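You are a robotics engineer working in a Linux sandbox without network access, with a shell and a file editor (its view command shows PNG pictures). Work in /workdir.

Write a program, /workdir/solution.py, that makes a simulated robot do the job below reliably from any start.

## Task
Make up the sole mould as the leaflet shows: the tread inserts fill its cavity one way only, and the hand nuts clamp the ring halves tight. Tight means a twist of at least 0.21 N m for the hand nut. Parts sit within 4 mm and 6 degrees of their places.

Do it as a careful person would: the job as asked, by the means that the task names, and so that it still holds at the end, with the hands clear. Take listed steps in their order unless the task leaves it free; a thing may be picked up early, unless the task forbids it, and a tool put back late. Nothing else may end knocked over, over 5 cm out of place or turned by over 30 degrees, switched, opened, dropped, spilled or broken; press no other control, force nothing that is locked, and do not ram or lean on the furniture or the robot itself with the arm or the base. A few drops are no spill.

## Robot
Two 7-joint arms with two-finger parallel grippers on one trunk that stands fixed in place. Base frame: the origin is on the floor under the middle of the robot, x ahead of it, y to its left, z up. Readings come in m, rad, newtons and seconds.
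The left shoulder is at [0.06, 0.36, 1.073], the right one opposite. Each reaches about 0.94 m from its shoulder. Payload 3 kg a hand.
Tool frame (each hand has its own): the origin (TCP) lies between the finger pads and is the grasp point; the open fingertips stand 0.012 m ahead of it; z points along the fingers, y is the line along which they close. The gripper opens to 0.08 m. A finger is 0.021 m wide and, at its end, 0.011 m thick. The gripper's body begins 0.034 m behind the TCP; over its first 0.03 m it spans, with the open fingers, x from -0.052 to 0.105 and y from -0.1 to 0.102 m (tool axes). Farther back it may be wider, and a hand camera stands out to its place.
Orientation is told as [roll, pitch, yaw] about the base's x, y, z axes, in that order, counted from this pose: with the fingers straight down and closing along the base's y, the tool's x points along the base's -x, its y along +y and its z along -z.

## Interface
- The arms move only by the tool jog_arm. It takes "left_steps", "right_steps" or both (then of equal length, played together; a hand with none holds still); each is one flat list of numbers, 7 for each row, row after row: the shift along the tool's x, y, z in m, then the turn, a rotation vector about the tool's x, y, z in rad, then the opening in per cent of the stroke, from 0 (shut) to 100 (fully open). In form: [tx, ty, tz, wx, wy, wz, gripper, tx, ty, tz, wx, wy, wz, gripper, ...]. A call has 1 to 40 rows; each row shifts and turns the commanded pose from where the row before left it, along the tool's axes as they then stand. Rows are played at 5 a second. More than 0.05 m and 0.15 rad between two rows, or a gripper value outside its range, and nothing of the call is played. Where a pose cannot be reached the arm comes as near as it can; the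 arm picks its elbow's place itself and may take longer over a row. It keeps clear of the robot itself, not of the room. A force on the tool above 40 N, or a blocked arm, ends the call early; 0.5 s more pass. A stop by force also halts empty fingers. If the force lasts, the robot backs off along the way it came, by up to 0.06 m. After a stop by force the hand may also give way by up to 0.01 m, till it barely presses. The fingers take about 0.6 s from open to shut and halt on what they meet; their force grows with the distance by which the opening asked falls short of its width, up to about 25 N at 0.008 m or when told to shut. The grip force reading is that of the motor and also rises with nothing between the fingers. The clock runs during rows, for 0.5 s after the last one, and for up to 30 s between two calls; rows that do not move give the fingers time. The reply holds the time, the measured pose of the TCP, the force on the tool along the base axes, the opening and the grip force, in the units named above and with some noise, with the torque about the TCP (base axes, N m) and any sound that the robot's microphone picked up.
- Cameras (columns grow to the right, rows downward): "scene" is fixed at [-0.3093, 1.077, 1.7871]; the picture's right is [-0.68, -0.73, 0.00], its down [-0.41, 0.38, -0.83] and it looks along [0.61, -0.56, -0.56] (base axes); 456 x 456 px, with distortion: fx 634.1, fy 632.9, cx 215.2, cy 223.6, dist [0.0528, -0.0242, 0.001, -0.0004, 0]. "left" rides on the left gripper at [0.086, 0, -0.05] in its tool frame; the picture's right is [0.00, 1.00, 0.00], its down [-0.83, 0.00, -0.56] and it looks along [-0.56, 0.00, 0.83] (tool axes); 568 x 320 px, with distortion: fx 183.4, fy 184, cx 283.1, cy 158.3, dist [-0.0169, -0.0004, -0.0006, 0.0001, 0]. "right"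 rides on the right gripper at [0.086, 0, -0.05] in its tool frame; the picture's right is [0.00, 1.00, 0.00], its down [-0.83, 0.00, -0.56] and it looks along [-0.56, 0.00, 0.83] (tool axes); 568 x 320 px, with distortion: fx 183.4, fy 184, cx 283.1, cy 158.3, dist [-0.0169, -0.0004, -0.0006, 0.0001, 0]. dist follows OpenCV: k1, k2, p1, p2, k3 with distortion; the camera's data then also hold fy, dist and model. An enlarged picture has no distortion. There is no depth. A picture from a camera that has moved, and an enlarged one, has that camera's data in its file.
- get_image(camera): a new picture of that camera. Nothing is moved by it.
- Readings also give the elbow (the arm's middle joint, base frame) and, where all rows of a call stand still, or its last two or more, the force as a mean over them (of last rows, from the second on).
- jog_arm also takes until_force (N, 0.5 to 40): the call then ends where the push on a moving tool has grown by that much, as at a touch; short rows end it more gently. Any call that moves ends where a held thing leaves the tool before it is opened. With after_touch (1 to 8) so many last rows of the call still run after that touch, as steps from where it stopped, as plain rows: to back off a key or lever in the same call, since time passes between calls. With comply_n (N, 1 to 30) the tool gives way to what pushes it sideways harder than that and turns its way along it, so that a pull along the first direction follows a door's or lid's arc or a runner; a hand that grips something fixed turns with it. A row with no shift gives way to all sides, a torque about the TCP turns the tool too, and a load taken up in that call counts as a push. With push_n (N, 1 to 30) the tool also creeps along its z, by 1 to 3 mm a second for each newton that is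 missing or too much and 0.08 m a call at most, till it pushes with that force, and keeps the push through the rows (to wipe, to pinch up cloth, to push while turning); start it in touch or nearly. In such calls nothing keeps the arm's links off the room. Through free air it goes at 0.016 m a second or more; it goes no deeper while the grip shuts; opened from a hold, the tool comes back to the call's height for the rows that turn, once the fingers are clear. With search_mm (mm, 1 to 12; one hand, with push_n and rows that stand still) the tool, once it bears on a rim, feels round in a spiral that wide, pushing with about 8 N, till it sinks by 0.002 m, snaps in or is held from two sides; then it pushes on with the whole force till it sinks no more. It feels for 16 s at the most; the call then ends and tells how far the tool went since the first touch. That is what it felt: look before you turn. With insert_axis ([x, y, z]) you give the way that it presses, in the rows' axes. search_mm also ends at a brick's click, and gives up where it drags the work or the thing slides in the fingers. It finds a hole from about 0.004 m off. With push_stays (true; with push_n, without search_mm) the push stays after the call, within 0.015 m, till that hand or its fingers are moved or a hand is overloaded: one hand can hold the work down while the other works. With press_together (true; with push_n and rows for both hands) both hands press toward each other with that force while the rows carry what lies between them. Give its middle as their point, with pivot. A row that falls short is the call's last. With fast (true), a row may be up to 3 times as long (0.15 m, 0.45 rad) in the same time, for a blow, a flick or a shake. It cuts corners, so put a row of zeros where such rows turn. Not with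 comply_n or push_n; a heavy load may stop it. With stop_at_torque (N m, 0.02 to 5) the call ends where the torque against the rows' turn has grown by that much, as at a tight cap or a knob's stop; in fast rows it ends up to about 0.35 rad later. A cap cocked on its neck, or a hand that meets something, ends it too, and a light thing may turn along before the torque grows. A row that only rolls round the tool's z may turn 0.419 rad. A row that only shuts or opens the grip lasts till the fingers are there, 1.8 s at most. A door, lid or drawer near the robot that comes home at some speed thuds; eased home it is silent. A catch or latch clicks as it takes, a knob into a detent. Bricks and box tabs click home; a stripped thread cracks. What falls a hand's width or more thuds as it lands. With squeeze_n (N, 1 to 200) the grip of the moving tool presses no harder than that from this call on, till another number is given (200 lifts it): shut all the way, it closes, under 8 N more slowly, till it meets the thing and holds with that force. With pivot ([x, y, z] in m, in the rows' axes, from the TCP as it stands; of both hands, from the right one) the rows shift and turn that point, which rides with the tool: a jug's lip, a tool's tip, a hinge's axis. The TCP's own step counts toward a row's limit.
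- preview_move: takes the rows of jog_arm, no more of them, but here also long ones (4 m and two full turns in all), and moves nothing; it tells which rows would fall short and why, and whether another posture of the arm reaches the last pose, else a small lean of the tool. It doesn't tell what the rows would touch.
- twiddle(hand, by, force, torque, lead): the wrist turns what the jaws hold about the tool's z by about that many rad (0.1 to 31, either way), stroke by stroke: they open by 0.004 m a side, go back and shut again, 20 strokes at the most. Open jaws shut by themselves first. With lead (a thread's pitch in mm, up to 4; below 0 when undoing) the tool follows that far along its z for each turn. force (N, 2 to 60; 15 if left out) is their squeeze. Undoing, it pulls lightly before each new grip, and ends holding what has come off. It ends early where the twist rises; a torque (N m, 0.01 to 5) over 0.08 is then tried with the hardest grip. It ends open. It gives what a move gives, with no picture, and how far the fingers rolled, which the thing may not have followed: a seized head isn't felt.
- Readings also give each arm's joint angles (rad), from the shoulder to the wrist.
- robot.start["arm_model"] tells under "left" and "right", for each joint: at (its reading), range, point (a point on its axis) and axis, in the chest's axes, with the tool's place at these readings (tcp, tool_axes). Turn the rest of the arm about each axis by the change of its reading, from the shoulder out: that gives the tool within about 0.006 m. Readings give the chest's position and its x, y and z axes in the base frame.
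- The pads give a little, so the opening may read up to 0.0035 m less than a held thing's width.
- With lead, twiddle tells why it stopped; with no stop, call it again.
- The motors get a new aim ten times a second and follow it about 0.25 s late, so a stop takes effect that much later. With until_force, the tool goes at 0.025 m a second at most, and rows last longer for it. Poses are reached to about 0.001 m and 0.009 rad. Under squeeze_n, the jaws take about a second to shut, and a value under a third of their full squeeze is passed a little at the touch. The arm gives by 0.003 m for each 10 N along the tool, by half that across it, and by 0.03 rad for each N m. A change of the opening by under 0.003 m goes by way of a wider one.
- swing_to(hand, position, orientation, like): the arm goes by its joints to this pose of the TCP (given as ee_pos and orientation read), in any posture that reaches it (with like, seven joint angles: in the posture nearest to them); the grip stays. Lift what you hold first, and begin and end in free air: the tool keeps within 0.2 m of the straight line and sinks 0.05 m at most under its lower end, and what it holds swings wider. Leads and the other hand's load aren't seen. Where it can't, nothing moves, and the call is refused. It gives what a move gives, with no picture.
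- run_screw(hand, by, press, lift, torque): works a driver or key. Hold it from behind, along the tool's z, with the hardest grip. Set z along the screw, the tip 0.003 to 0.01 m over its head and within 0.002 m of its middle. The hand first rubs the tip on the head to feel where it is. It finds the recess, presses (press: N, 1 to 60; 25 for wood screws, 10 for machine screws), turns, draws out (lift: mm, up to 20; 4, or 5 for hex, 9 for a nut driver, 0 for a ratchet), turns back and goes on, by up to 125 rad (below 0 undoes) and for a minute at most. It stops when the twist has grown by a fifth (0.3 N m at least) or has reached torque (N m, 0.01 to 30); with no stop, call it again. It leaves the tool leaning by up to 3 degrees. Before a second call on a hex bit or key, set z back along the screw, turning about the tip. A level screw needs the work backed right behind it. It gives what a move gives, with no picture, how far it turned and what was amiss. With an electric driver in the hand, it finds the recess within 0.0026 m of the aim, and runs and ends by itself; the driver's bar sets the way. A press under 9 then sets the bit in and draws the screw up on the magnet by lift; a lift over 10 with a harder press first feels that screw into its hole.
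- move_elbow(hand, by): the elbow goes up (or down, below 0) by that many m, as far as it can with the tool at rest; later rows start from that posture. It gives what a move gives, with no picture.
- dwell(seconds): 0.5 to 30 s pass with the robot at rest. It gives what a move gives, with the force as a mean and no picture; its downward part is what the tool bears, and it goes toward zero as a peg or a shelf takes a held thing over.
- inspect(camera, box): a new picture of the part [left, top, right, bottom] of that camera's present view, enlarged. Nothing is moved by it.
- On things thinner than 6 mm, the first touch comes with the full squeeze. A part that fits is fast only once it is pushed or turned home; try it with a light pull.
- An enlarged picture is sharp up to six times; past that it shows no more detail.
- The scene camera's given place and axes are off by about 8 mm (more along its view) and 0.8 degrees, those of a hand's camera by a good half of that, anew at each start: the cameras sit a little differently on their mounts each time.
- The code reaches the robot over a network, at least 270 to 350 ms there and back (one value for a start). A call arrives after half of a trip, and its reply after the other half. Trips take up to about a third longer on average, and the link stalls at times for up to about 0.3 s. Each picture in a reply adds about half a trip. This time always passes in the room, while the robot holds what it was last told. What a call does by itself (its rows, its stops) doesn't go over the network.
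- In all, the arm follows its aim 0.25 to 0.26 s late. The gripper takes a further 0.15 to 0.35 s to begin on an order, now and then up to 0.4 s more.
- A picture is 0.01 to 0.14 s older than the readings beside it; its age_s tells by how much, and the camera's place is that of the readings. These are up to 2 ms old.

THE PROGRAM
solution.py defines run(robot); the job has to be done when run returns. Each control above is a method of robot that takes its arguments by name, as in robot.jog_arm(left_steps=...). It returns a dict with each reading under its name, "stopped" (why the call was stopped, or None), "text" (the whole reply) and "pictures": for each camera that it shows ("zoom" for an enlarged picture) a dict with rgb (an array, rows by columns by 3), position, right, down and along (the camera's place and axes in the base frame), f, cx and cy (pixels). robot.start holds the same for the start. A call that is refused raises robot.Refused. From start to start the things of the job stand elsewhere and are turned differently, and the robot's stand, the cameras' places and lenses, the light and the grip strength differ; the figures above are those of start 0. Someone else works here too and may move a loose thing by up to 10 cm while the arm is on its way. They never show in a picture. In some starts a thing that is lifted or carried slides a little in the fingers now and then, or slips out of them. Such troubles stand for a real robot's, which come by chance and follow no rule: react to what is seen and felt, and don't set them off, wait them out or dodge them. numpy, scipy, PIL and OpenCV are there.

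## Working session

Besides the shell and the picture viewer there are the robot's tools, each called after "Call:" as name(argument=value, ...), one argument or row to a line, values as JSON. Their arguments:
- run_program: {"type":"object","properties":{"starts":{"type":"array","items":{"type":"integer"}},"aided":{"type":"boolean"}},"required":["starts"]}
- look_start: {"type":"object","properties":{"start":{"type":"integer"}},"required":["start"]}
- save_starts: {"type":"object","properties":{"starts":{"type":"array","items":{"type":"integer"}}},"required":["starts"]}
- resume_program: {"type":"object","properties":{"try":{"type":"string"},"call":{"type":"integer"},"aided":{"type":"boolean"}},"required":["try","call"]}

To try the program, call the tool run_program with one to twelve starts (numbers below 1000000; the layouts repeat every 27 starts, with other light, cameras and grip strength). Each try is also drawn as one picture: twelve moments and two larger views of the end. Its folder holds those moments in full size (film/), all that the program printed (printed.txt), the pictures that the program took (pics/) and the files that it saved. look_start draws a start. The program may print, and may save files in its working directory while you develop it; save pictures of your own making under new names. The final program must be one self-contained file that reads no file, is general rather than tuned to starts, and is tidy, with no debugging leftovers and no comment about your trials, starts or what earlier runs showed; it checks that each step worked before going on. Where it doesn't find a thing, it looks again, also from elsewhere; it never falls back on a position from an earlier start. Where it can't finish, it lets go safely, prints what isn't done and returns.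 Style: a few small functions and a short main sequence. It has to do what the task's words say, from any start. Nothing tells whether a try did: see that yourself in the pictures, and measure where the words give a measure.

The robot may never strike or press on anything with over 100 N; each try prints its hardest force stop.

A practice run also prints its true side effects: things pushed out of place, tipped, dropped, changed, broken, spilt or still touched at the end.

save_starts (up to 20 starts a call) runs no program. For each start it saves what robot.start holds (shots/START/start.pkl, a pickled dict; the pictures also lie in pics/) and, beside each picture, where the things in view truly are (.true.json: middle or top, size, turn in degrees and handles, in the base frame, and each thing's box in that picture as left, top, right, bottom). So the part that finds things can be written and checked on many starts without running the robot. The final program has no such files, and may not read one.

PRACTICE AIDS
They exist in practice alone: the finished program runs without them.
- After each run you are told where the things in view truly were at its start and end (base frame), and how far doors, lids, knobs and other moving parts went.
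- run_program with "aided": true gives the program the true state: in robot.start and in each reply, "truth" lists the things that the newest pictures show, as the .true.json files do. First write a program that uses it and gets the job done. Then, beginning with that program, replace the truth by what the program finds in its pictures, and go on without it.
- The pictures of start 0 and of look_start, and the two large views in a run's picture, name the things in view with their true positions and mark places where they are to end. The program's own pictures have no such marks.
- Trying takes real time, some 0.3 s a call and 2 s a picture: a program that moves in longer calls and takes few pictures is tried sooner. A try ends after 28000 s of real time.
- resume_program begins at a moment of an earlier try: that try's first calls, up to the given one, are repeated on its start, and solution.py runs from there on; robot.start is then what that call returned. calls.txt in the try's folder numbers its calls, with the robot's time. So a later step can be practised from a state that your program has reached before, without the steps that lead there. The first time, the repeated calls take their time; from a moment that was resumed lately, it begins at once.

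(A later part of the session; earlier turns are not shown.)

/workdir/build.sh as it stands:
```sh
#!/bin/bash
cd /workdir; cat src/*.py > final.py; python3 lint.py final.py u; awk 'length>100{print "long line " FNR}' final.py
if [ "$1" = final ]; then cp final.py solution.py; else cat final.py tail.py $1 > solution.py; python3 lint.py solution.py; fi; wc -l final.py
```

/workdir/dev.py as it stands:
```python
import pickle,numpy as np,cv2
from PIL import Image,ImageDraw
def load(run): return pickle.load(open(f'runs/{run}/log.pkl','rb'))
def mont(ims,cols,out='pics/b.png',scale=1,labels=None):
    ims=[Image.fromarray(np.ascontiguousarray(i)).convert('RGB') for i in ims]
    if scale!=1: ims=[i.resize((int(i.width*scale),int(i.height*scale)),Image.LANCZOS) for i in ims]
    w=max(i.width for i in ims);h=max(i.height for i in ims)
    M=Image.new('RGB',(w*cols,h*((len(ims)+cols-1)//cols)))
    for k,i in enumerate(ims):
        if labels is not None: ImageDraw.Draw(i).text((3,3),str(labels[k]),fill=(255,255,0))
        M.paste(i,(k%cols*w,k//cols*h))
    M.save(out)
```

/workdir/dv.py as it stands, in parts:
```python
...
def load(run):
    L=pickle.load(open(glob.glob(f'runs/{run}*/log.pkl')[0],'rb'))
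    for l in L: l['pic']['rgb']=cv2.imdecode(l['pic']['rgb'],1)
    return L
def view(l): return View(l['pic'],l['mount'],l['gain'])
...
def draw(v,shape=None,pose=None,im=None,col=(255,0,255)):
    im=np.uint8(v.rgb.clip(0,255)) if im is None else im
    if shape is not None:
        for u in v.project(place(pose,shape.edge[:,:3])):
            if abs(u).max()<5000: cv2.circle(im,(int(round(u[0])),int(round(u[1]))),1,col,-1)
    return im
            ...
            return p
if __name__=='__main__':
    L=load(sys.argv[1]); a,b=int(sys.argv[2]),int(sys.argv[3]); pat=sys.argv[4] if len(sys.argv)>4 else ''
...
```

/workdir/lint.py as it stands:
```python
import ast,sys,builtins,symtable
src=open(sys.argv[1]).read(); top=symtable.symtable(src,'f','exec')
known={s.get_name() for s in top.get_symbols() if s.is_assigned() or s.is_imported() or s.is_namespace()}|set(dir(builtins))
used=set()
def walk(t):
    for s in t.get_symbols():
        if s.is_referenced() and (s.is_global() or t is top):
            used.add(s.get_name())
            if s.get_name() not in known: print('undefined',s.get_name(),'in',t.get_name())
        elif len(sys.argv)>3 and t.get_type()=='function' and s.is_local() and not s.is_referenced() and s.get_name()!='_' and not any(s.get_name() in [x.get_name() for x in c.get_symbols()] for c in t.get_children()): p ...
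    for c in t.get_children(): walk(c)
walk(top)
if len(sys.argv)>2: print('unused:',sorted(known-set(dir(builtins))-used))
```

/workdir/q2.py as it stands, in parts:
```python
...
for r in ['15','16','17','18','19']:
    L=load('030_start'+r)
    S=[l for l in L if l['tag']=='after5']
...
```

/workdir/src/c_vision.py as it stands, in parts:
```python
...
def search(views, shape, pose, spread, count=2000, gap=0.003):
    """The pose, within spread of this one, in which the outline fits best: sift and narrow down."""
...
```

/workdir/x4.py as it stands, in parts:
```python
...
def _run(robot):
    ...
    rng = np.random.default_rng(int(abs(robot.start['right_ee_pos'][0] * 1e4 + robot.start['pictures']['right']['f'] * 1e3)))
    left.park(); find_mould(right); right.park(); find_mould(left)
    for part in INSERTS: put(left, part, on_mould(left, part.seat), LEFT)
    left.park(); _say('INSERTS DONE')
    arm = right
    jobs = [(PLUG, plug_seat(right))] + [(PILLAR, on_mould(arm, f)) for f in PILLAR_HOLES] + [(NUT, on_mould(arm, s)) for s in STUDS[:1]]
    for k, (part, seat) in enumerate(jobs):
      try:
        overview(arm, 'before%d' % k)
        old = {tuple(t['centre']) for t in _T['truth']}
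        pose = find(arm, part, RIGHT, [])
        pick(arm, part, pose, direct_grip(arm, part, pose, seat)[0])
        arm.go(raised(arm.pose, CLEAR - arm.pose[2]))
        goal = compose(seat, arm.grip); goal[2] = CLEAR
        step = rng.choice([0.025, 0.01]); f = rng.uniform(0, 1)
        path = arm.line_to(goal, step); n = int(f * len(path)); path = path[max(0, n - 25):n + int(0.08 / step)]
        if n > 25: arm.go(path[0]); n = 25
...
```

Call:
run_program(
  starts=[3,7,9,12,15],
  aided=true,
)

```text
start 3: the program ran to its end; ended at 1447 s after 816 calls; force stops 0; side effects: none; picture: runs/032_start3/film.png
truly, at the start (base frame, m): heel tip insert middle [0.729, 0.318, 0.75], turned 93.0 degrees; heel insert middle [0.802, 0.223, 0.75], turned -82.0 degrees; waist insert middle [0.626, 0.451, 0.75], turned -69.0 degrees; size plug middle [0.642, -0.307, 0.767], turned -104.0 degrees; ball insert middle [0.805, 0.451, 0.75], turned 8.0 degrees; ball insert middle [0.629, 0.205, 0.75], turned -9.0 degrees; tread insert middle [0.734, 0.422, 0.75], turned -99.0 degrees; tread insert middle [0.81, 0.292, 0.75], turned 177.0 degrees; toe insert middle [0.61, 0.288, 0.75], turned -135.0 degrees; toe insert middle [0.7, 0.232, 0.75], turned -110.0 degrees; guide pillar middle [0.698, -0.249, 0.763], turned -90.0 degrees; guide pillar middle [0.698, -0.293, 0.763], turned -90.0 degrees; guide pillar middle [0.698, -0.337, 0.763], turned -90.0 degrees; guide pillar middle [0.698, -0.381, 0.763], turned -90.0 degrees; ring half middle [0.905, 0.126, 0.755], turned -91.0 degrees; ring half middle [0.878, -0.198, 0.755], turned -78.0 degrees
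truly, at the end (base frame, m): heel tip insert middle [0.702, 0.203, 0.755], turned 91.0 degrees; heel insert middle [0.802, 0.223, 0.75], turned -83.0 degrees; waist insert middle [0.659, 0.301, 0.761], turned -109.0 degrees; size plug middle [0.685, -0.088, 0.767], turned -147.0 degrees; ball insert middle [0.688, 0.239, 0.752], turned 145.0 degrees; ball insert middle [0.665, 0.256, 0.75], turned -75.0 degrees; tread insert middle [0.74, 0.228, 0.755], turned -156.0 degrees; tread insert middle [0.81, 0.262, 0.755], turned -112.0 degrees; toe insert middle [0.609, 0.288, 0.75], turned -136.0 degrees; toe insert middle [0.689, 0.083, 0.77], turned 117.0 degrees; guide pillar middle [0.658, -0.195, 0.745], turned -63.0 degrees; guide pillar middle [0.697, -0.293, 0.763], turned -91.0 degrees; guide pillar middle [0.698, -0.337, 0.763], turned -90.0 degrees; guide pillar middle [0.698, -0.381, 0.763], turned -90.0 degrees; ring half middle [0.905, 0.126, 0.755], turned -91.0 degrees; ring half middle [0.878, -0.198, 0.755], turned -78.0 degrees

start 7: the program ran to its end; ended at 1483 s after 820 calls; force stops 0; side effects: none; picture: runs/032_start7/film.png
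truly, at the start (base frame, m): heel tip insert middle [0.725, 0.32, 0.75], turned 68.0 degrees; heel insert middle [0.89, 0.232, 0.75], turned -95.0 degrees; waist insert middle [0.634, 0.408, 0.75], turned -66.0 degrees; size plug middle [0.638, -0.314, 0.767], turned -88.0 degrees; ball insert middle [0.829, 0.427, 0.75], turned 10.0 degrees; ball insert middle [0.601, 0.187, 0.75], turned -14.0 degrees; tread insert middle [0.737, 0.446, 0.75], turned -71.0 degrees; tread insert middle [0.808, 0.274, 0.75], turned 158.0 degrees; toe insert middle [0.616, 0.313, 0.75], turned -107.0 degrees; toe insert middle [0.72, 0.234, 0.75], turned -95.0 degrees; guide pillar middle [0.698, -0.249, 0.763], turned -90.0 degrees; guide pillar middle [0.698, -0.293, 0.763], turned -90.0 degrees; guide pillar middle [0.698, -0.337, 0.763], turned -90.0 degrees; guide pillar middle [0.698, -0.381, 0.763], turned -90.0 degrees; ring half middle [0.838, 0.039, 0.755], turned -89.0 degrees; ring half middle [0.839, -0.314, 0.755], turned -91.0 degrees
truly, at the end (base frame, m): heel tip insert middle [0.751, 0.208, 0.75], turned 59.0 degrees; heel insert middle [0.89, 0.232, 0.75], turned -95.0 degrees; waist insert middle [0.648, 0.412, 0.747], turned -65.0 degrees; size plug middle [0.661, -0.055, 0.767], turned 13.0 degrees; ball insert middle [0.726, 0.173, 0.777], turned 29.0 degrees; ball insert middle [0.576, 0.234, 0.753], turned 61.0 degrees; tread insert middle [0.76, 0.388, 0.752], turned 17.0 degrees; tread insert middle [0.895, 0.323, 0.75], turned 160.0 degrees; toe insert middle [0.782, 0.032, 0.752], turned -108.0 degrees; toe insert middle [0.708, 0.193, 0.754], turned -71.0 degrees; guide pillar middle [0.698, -0.249, 0.763], turned -87.0 degrees; guide pillar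 middle [0.698, -0.293, 0.763], turned -90.0 degrees; guide pillar middle [0.698, -0.337, 0.763], turned -90.0 degrees; guide pillar middle [0.698, -0.381, 0.763], turned -90.0 degrees; ring half middle [0.838, 0.039, 0.755], turned -89.0 degrees; ring half middle [0.839, -0.314, 0.755], turned -91.0 degrees

start 9: the program ran to its end; ended at 2134 s after 1240 calls; force stops 0; side effects: none; picture: runs/032_start9/film.png
truly, at the start (base frame, m): heel tip insert middle [0.717, 0.308, 0.75], turned 69.0 degrees; heel insert middle [0.81, 0.261, 0.75], turned -97.0 degrees; waist insert middle [0.647, 0.442, 0.75], turned -84.0 degrees; size plug middle [0.654, -0.314, 0.767], turned -84.0 degrees; ball insert middle [0.854, 0.4, 0.75], turned -3.0 degrees; ball insert middle [0.609, 0.197, 0.75], turned -14.0 degrees; tread insert middle [0.729, 0.393, 0.75], turned -83.0 degrees; tread insert middle [0.806, 0.333, 0.75], turned 165.0 degrees; toe insert middle [0.746, 0.195, 0.75], turned -90.0 degrees; toe insert middle [0.806, 0.189, 0.75], turned -105.0 degrees; guide pillar middle [0.698, -0.249, 0.763], turned -90.0 degrees; guide pillar middle [0.698, -0.293, 0.763], turned -90.0 degrees; guide pillar middle [0.698, -0.337, 0.763], turned -90.0 degrees; guide pillar middle [0.698, -0.381, 0.763], turned -90.0 degrees; ring half middle [0.928, 0.115, 0.755], turned -91.0 degrees; ring half middle [0.882, -0.259, 0.755], turned -109.0 degrees
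truly, at the end (base frame, m): heel tip insert middle [0.694, 0.199, 0.757], turned 0.0 degrees; heel insert middle [0.659, 0.307, 0.75], turned -94.0 degrees; waist insert middle [0.671, 0.242, 0.75], turned -51.0 degrees; size plug middle [0.671, -0.352, 0.763], turned -178.0 degrees; ball insert middle [0.858, 0.398, 0.75], turned -9.0 degrees; ball insert middle [0.609, 0.197, 0.75], turned -14.0 degrees; tread insert middle [0.745, 0.204, 0.753], turned -105.0 degrees; tread insert middle [0.779, 0.351, 0.753], turned -164.0 degrees; toe insert middle [0.767, 0.204, 0.75], turned -126.0 degrees; toe insert middle [0.793, 0.174, 0.75], turned -112.0 degrees; guide pillar middle [0.629, -0.217, 0.745], turned 63.0 degrees; guide pillar middle [0.708, -0.087, 0.765], turned -114.0 degrees; guide pillar middle [0.702, -0.286, 0.775], turned -90.0 degrees; guide pillar middle [0.698, -0.381, 0.763], turned -90.0 degrees; ring half middle [0.928, 0.115, 0.755], turned -91.0 degrees; ring half middle [0.882, -0.259, 0.755], turned -109.0 degrees

start 12: the program ran to its end; ended at 2118 s after 1268 calls; force stops 0; side effects: none; picture: runs/032_start12/film.png
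truly, at the start (base frame, m): heel tip insert middle [0.726, 0.261, 0.75], turned 86.0 degrees; heel insert middle [0.859, 0.25, 0.75], turned -88.0 degrees; waist insert middle [0.633, 0.448, 0.75], turned -63.0 degrees; size plug middle [0.655, -0.315, 0.767], turned -98.0 degrees; ball insert middle [0.908, 0.372, 0.75], turned -9.0 degrees; ball insert middle [0.611, 0.197, 0.75], turned -10.0 degrees; tread insert middle [0.723, 0.43, 0.75], turned -90.0 degrees; tread insert middle [0.821, 0.343, 0.75], turned 166.0 degrees; toe insert middle [0.706, 0.348, 0.75], turned -150.0 degrees; toe insert middle [0.738, 0.189, 0.75], turned -84.0 degrees; guide pillar middle [0.698, -0.249, 0.763], turned -90.0 degrees; guide pillar middle [0.698, -0.293, 0.763], turned -90.0 degrees; guide pillar middle [0.698, -0.337, 0.763], turned -90.0 degrees; guide pillar middle [0.698, -0.381, 0.763], turned -90.0 degrees; ring half middle [0.881, 0.045, 0.755], turned -70.0 degrees; ring half middle [0.858, -0.288, 0.755], turned -82.0 degrees
truly, at the end (base frame, m): heel tip insert middle [0.726, 0.261, 0.75], turned 90.0 degrees; heel insert middle [0.859, 0.25, 0.75], turned -88.0 degrees; waist insert middle [0.631, 0.46, 0.75], turned -84.0 degrees; size plug middle [0.687, 0.001, 0.771], turned -98.0 degrees; ball insert middle [0.908, 0.372, 0.75], turned -9.0 degrees; ball insert middle [0.648, 0.199, 0.75], turned 6.0 degrees; tread insert middle [0.732, 0.217, 0.752], turned -25.0 degrees; tread insert middle [0.808, 0.268, 0.755], turned -137.0 degrees; toe insert middle [0.772, 0.409, 0.75], turned -176.0 degrees; toe insert middle [0.766, 0.229, 0.748], turned -72.0 degrees; guide pillar middle [0.703, -0.196, 0.759], turned -90.0 degrees; guide pillar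 middle [0.698, -0.293, 0.763], turned -90.0 degrees; guide pillar middle [0.698, -0.337, 0.763], turned -90.0 degrees; guide pillar middle [0.698, -0.381, 0.763], turned -90.0 degrees; ring half middle [0.881, 0.045, 0.755], turned -70.0 degrees; ring half middle [0.858, -0.288, 0.755], turned -82.0 degrees

start 15: the program ran to its end; ended at 1477 s after 757 calls; force stops 0; side effects: md toe a on the floor; picture: runs/032_start15/film.png
truly, at the start (base frame, m): heel tip insert middle [0.722, 0.302, 0.75], turned 74.0 degrees; heel insert middle [0.805, 0.253, 0.75], turned -90.0 degrees; waist insert middle [0.633, 0.426, 0.75], turned -54.0 degrees; size plug middle [0.645, -0.315, 0.767], turned -90.0 degrees; ball insert middle [0.847, 0.443, 0.75], turned -18.0 degrees; ball insert middle [0.626, 0.227, 0.75], turned 13.0 degrees; tread insert middle [0.726, 0.429, 0.75], turned -102.0 degrees; tread insert middle [0.813, 0.332, 0.75], turned 175.0 degrees; toe insert middle [0.605, 0.334, 0.75], turned -128.0 degrees; toe insert middle [0.721, 0.227, 0.75], turned -103.0 degrees; guide pillar middle [0.698, -0.249, 0.763], turned -90.0 degrees; guide pillar middle [0.698, -0.293, 0.763], turned -90.0 degrees; guide pillar middle [0.698, -0.337, 0.763], turned -90.0 degrees; guide pillar middle [0.698, -0.381, 0.763], turned -90.0 degrees; ring half middle [0.914, 0.151, 0.755], turned -96.0 degrees; ring half middle [0.902, -0.289, 0.755], turned -93.0 degrees
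truly, at the end (base frame, m): heel tip insert middle [0.691, 0.189, 0.764], turned 42.0 degrees; heel insert middle [0.768, 0.191, 0.75], turned -95.0 degrees; waist insert middle [0.66, 0.233, 0.756], turned -27.0 degrees; size plug middle [0.688, 0.001, 0.771], turned -98.0 degrees; ball insert middle [0.728, 0.206, 0.752], turned 45.0 degrees; ball insert middle [0.652, 0.186, 0.75], turned -2.0 degrees; tread insert middle [0.719, 0.189, 0.768], turned -110.0 degrees; tread insert middle [0.762, 0.18, 0.77], turned 167.0 degrees; toe insert middle [0.721, 0.231, 0.75], turned -107.0 degrees; guide pillar middle [0.712, -0.246, 0.761], turned -75.0 degrees; guide pillar middle [0.698, -0.294, 0.763], turned -88.0 degrees; guide pillar middle [0.698, -0.337, 0.763], turned -90.0 degrees; guide pillar middle [0.698, -0.381, 0.763], turned -90.0 degrees; ring half middle [0.914, 0.151, 0.755], turned -96.0 degrees; ring half middle [0.902, -0.289, 0.755], turned -93.0 degrees; hand nut middle [0.66, -0.273, 0.766], turned -81.0 degrees
```

```bash
cd /workdir; grep -H "PEGSLIP\|PEG CARRIES\|NATURAL" runs/032*/trace.txt | cut -c10-260; grep -H "slipped" runs/032*/trace.txt | grep TROUBLE | cut -c10-200; grep -c Traceback runs/032*/trace.txt; cat > q5.py <<'EOF'
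import glob,re
R=[]
for f in glob.glob('runs/032*/trace.txt'):
    for l in open(f):
        m=re.search(r'DROP h ([\d.]+) y ([\d.]+) (.*?) \((\d+), (.*)\)',l)
        if m: R.append((float(m[1]),float(m[2]),int(m[4]),m[5]))
for h in (0.812,0.845):
    for lo,hi in ((0,0.14),(0.14,0.2),(0.2,1)):
        print(h,lo,hi,sorted(r[2] if r[3]!='0' else -1 for r in R if r[0]==h and lo<=r[1]<hi))
EOF
python3 q5.py
```

```text
start12/trace.txt: 322   524 PEGSLIP size plug it is no longer where it was seen [([0.705, -0.315, 0.767], 0)]
start12/trace.txt: 574   919 PEGSLIP size plug it slipped out of the fingers [([0.687, 0.001, 0.771], 0)]
start12/trace.txt: 946  1494 PEGSLIP guide pillar it slipped out of the fingers [([0.703, -0.196, 0.759], 0), ([0.698, -0.293, 0.763], 0), ([0.698, -0.337, 0.763], 0), ([0.698, -0.381, 0.763], 0)]
start12/trace.txt:1093  1728 PEG CARRIES 29
start15/trace.txt: 115   202 PEGSLIP guide pillar it slipped out of the fingers [([0.712, -0.246, 0.761], 90), ([0.698, -0.293, 0.763], 0), ([0.698, -0.337, 0.763], 0), ([0.698, -0.381, 0.763], 0)]
start15/trace.txt: 172   304 PEGSLIP guide pillar it slipped out of the fingers [([0.712, -0.246, 0.761], 90), ([0.698, -0.293, 0.763], 0), ([0.698, -0.337, 0.763], 0), ([0.698, -0.381, 0.763], 0)]
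start15/trace.txt: 432   733 PEGSLIP size plug it slipped out of the fingers [([0.688, 0.001, 0.771], 0)]
start15/trace.txt: 456   771 PEG CARRIES 10
start15/trace.txt: 511   904 NATURAL near toe insert (0, [0.602, 0.351, 0.75])
start15/trace.txt: 524   936 NATURAL far ball insert (0, [0.617, 0.226, 0.75])
start15/trace.txt: 589  1089 NATURAL far ball insert (0, [0.617, 0.226, 0.75])
start3/trace.txt:  55   102 PEGSLIP guide pillar it slipped out of the fingers [([0.658, -0.195, 0.745], 90), ([0.698, -0.293, 0.763], 0), ([0.698, -0.337, 0.763], 0), ([0.698, -0.381, 0.763], 0)]
start3/trace.txt: 542   867 PEGSLIP size plug it slipped out of the fingers [([0.685, -0.088, 0.767], 90)]
start3/trace.txt: 566   900 PEG CARRIES 14
start3/trace.txt: 658  1108 NATURAL waist insert (18, [0.657, 0.299, 0.761])
start3/trace.txt: 735  1265 NATURAL far toe insert (0, [0.712, 0.292, 0.75])
start7/trace.txt: 501   783 PEGSLIP size plug it slipped out of the fingers [([0.661, -0.055, 0.767], 90)]
start7/trace.txt: 525   816 PEG CARRIES 12
start7/trace.txt: 557   882 NATURAL far tread insert (0, [0.807, 0.276, 0.75])
start7/trace.txt: 659  1133 NATURAL waist insert (0, [0.61, 0.37, 0.75])
start7/trace.txt: 673  1162 NATURAL near toe insert (0, [0.76, 0.241, 0.75])
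start7/trace.txt: 740  1302 NATURAL waist insert (0, [0.611, 0.367, 0.75])
start9/trace.txt:  98   171 PEGSLIP guide pillar it slipped out of the fingers [([0.629, -0.217, 0.745], 90), ([0.698, -0.293, 0.763], 0), ([0.698, -0.337, 0.763], 0), ([0.698, -0.381, 0.763], 0)]
start9/trace.txt: 570   943 PEGSLIP size plug it slipped out of the fingers [([0.671, -0.352, 0.763], 90)]
start9/trace.txt: 937  1551 PEGSLIP guide pillar it slipped out of the fingers [([0.629, -0.217, 0.745], 90), ([0.708, -0.087, 0.765], 90), ([0.698, -0.337, 0.763], 0), ([0.698, -0.381, 0.763], 0)]
start9/trace.txt: 997  1649 PEGSLIP guide pillar it slipped out of the fingers [([0.629, -0.217, 0.745], 90), ([0.708, -0.087, 0.765], 90), ([0.702, -0.285, 0.775], 0), ([0.698, -0.381, 0.763], 0)]
start9/trace.txt:1103  1825 PEG CARRIES 29
start9/trace.txt:1196  2034 NATURAL near ball insert (0, [0.858, 0.398, 0.75])
start12/trace.txt: 569   912     lower:size plug TROUBLE it slipped out of the fingers (687.0 1.9 845.2 | -0.2 0.3 90.4) w 0.0
start12/trace.txt: 941  1488     lower:guide pillar TROUBLE it slipped out of the fingers (693.2 -246.9 845.0 | 0.1 17.5 192.0) w 0.0
start15/trace.txt: 110   196     lower:guide pillar TROUBLE it slipped out of the fingers (695.0 -249.6 800.4 | -0.2 0.1 191.6) w 0.0
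start15/trace.txt: 167   298     pick:guide pillar TROUBLE it slipped out of the fingers (696.7 -294.0 797.9 | 0.2 -0.1 191.6) w 0.0
start15/trace.txt: 427   725     lower:size plug TROUBLE it slipped out of the fingers (688.1 2.6 804.7 | -0.6 -0.2 90.0) w 0.0
start15/trace.txt: 518   924     pick:far ball insert TROUBLE it slipped out of the fingers (625.0 224.7 782.3 | 0.1 0.1 13.3) w 0.0
start15/trace.txt: 583  1078     pick:far ball insert TROUBLE it slipped out of the fingers (619.4 227.5 784.1 | -0.1 0.0 11.5) w 0.1
start3/trace.txt: 537   860     lower:size plug TROUBLE it slipped out of the fingers (661.5 -179.4 843.2 | -0.1 -0.2 82.4) w 0.0
start3/trace.txt: 729  1254     pick:far toe insert TROUBLE it slipped out of the fingers (712.3 297.3 784.3 | -0.2 0.0 -19.0) w 0.0
start7/trace.txt: 496   776     lower:size plug TROUBLE it slipped out of the fingers (658.1 -200.9 845.1 | 0.0 -0.1 90.9) w 0.1
start7/trace.txt: 551   874     pick:far tread insert TROUBLE it slipped out of the fingers (808.2 274.3 782.7 | -0.1 -0.1 -201.9) w 0.0
start7/trace.txt: 734  1290     pick:waist insert TROUBLE it slipped out of the fingers (617.3 358.2 782.3 | -0.2 -0.5 28.1) w 0.0
start9/trace.txt: 932  1545     lower:guide pillar TROUBLE it slipped out of the fingers (703.0 -220.1 846.9 | -0.1 17.1 191.0) w 0.0
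runs/032_start12/trace.txt:0
runs/032_start15/trace.txt:1
runs/032_start3/trace.txt:1
runs/032_start7/trace.txt:1
runs/032_start9/trace.txt:0
0.812 0 0.14 [180]
0.812 0.14 0.2 [0, 0, 20, 42, 123]
0.812 0.2 1 [0, 0, 0, 0, 0, 15, 26, 123, 136, 146]
0.845 0 0.14 [0, 0, 0, 0, 0]
0.845 0.14 0.2 [0, 0, 0, 0, 0, 0, 0, 0, 0, 14, 20, 75, 121, 126, 133, 136, 164]
0.845 0.2 1 [0, 0, 0, 0, 0, 0, 0, 0, 8, 13, 13, 16, 21, 31, 61, 106, 133]
```

```bash
cd /workdir && ./build.sh final >/dev/null; cat > q6.py <<'EOF'
from dv import *
def change(a,b):
    g=[v.rgb.mean(2) for v in (a,b)]
    H=np.float32(a.lens@a.axes.T@b.axes@np.linalg.inv(b.lens)); H/=H[2,2]
    H=cv2.findTransformECC(g[1],g[0],H,cv2.MOTION_HOMOGRAPHY,(3,30,1e-5))[1]
    old=cv2.warpPerspective(a.rgb,H,g[1].shape[::-1],flags=cv2.INTER_LINEAR|cv2.WARP_INVERSE_MAP,borderMode=cv2.BORDER_REPLICATE)
    old*=np.median(b.rgb/(old+1),axis=(0,1))
    k=np.ones((3,3))
    d=np.maximum(b.rgb-cv2.dilate(old,k),cv2.erode(old,k)-b.rgb).max(2)
    return d,old
if __name__=='__main__':
    ims=[];lab=[]
    for r,k in [('17',1),('18',3),('16',3),('16',0),('16',5),('19',1)]:
        L=load('030_start'+r)
        A=[l for l in L if l['tag']=='before%d'%k];B=[l for l in L if l['tag']=='after%d'%k]
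        for i in (1,3):
            d,_=change(view(A[i]),view(B[i]))
            ims+= [draw(view(B[i])),np.uint8((d*4).clip(0,255))]; lab+=[f'{r} {k}']*2
    mont(ims,4,scale=0.85,labels=lab)
EOF
python3 q6.py
```

```text
(no output)
```

View /workdir/pics/b.png

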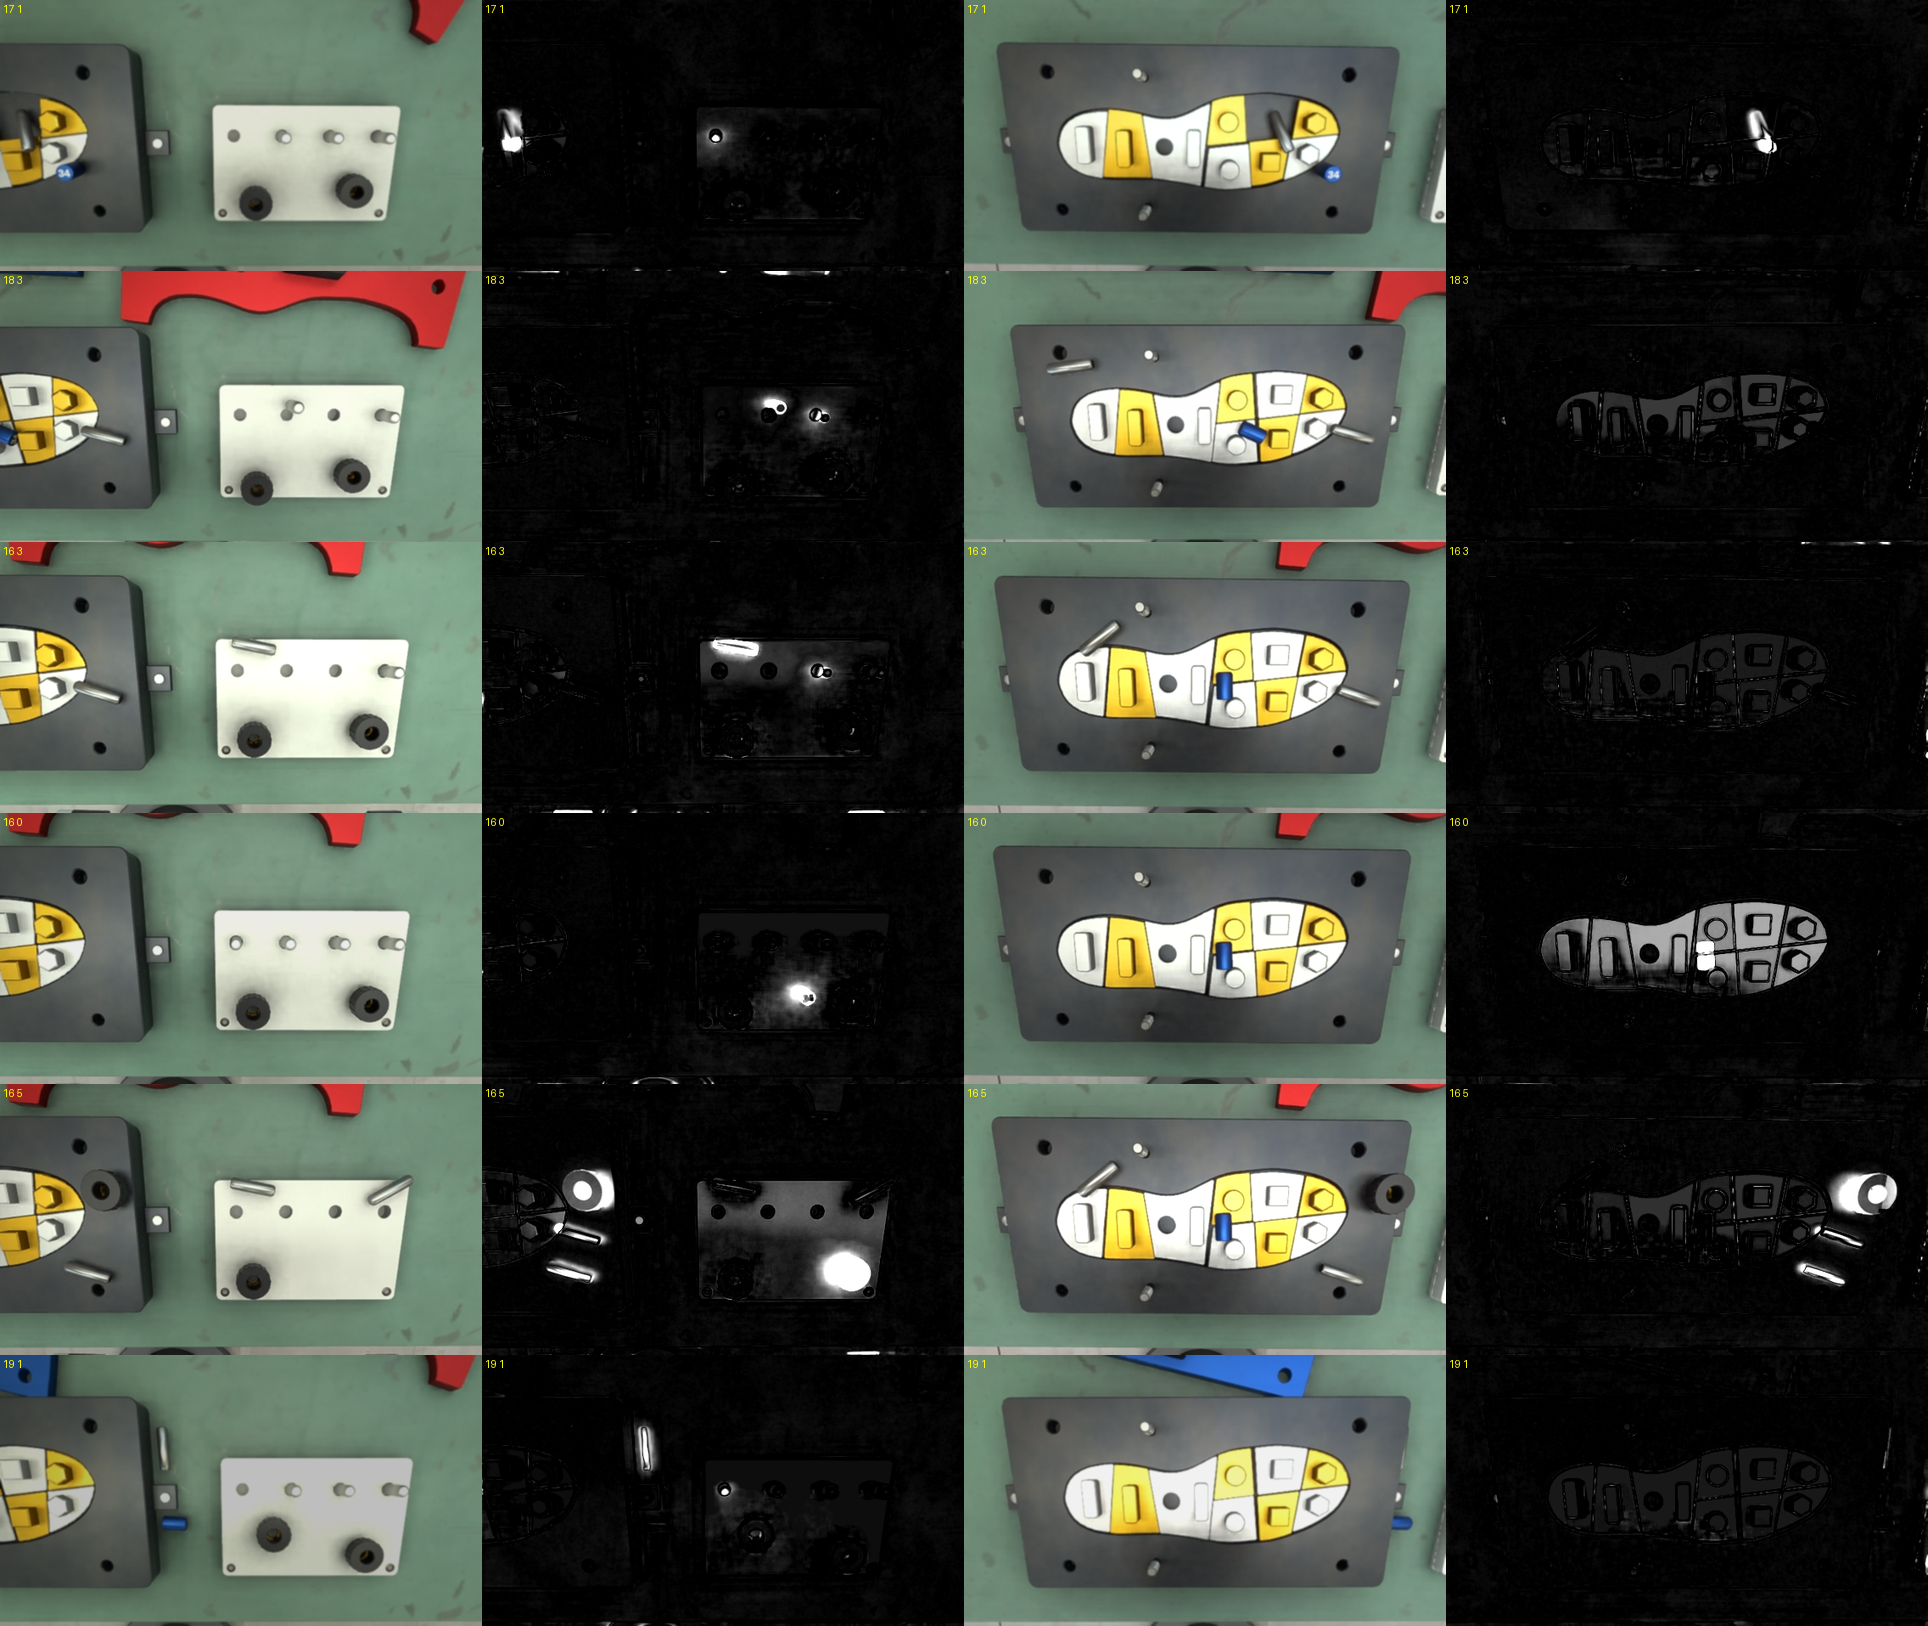

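```bash
cd /workdir && cat > q7.py <<'EOF'
from dv import *
ims=[];lab=[]
for r,k in [('15',0),('15',1),('15',2),('16',3),('17',1),('17',3),('19',1),('18',1)]:
    L=load('030_start'+r)
    S=[l for l in L if l['tag']=='close%d'%k]
    for l in S:
        ims.append(draw(view(l))[:,124:444]); lab.append(f'{r} {k}')
mont(ims,6,scale=0.9,labels=lab)
EOF
python3 q7.py; python3 - <<'EOF'
import json,glob
for f in glob.glob('/workdir/shots/*/pics/*.true.json')[:6]+glob.glob('/workdir/start0/pics/*.true.json'):
    for t in json.load(open(f)) if isinstance(json.load(open(f)),list) else json.load(open(f)).get('things',[]):
        if any(k in t['name'] for k in('pillar','nut','plug','ring')): print(t['name'],t['size'])
    break
EOF
```

```text
size plug [0.014, 0.014, 0.022]
guide pillar [0.01, 0.01, 0.038]
guide pillar [0.01, 0.01, 0.038]
guide pillar [0.01, 0.01, 0.038]
guide pillar [0.01, 0.01, 0.038]
ring half [0.29, 0.087, 0.03]
ring half [0.29, 0.076, 0.03]
```

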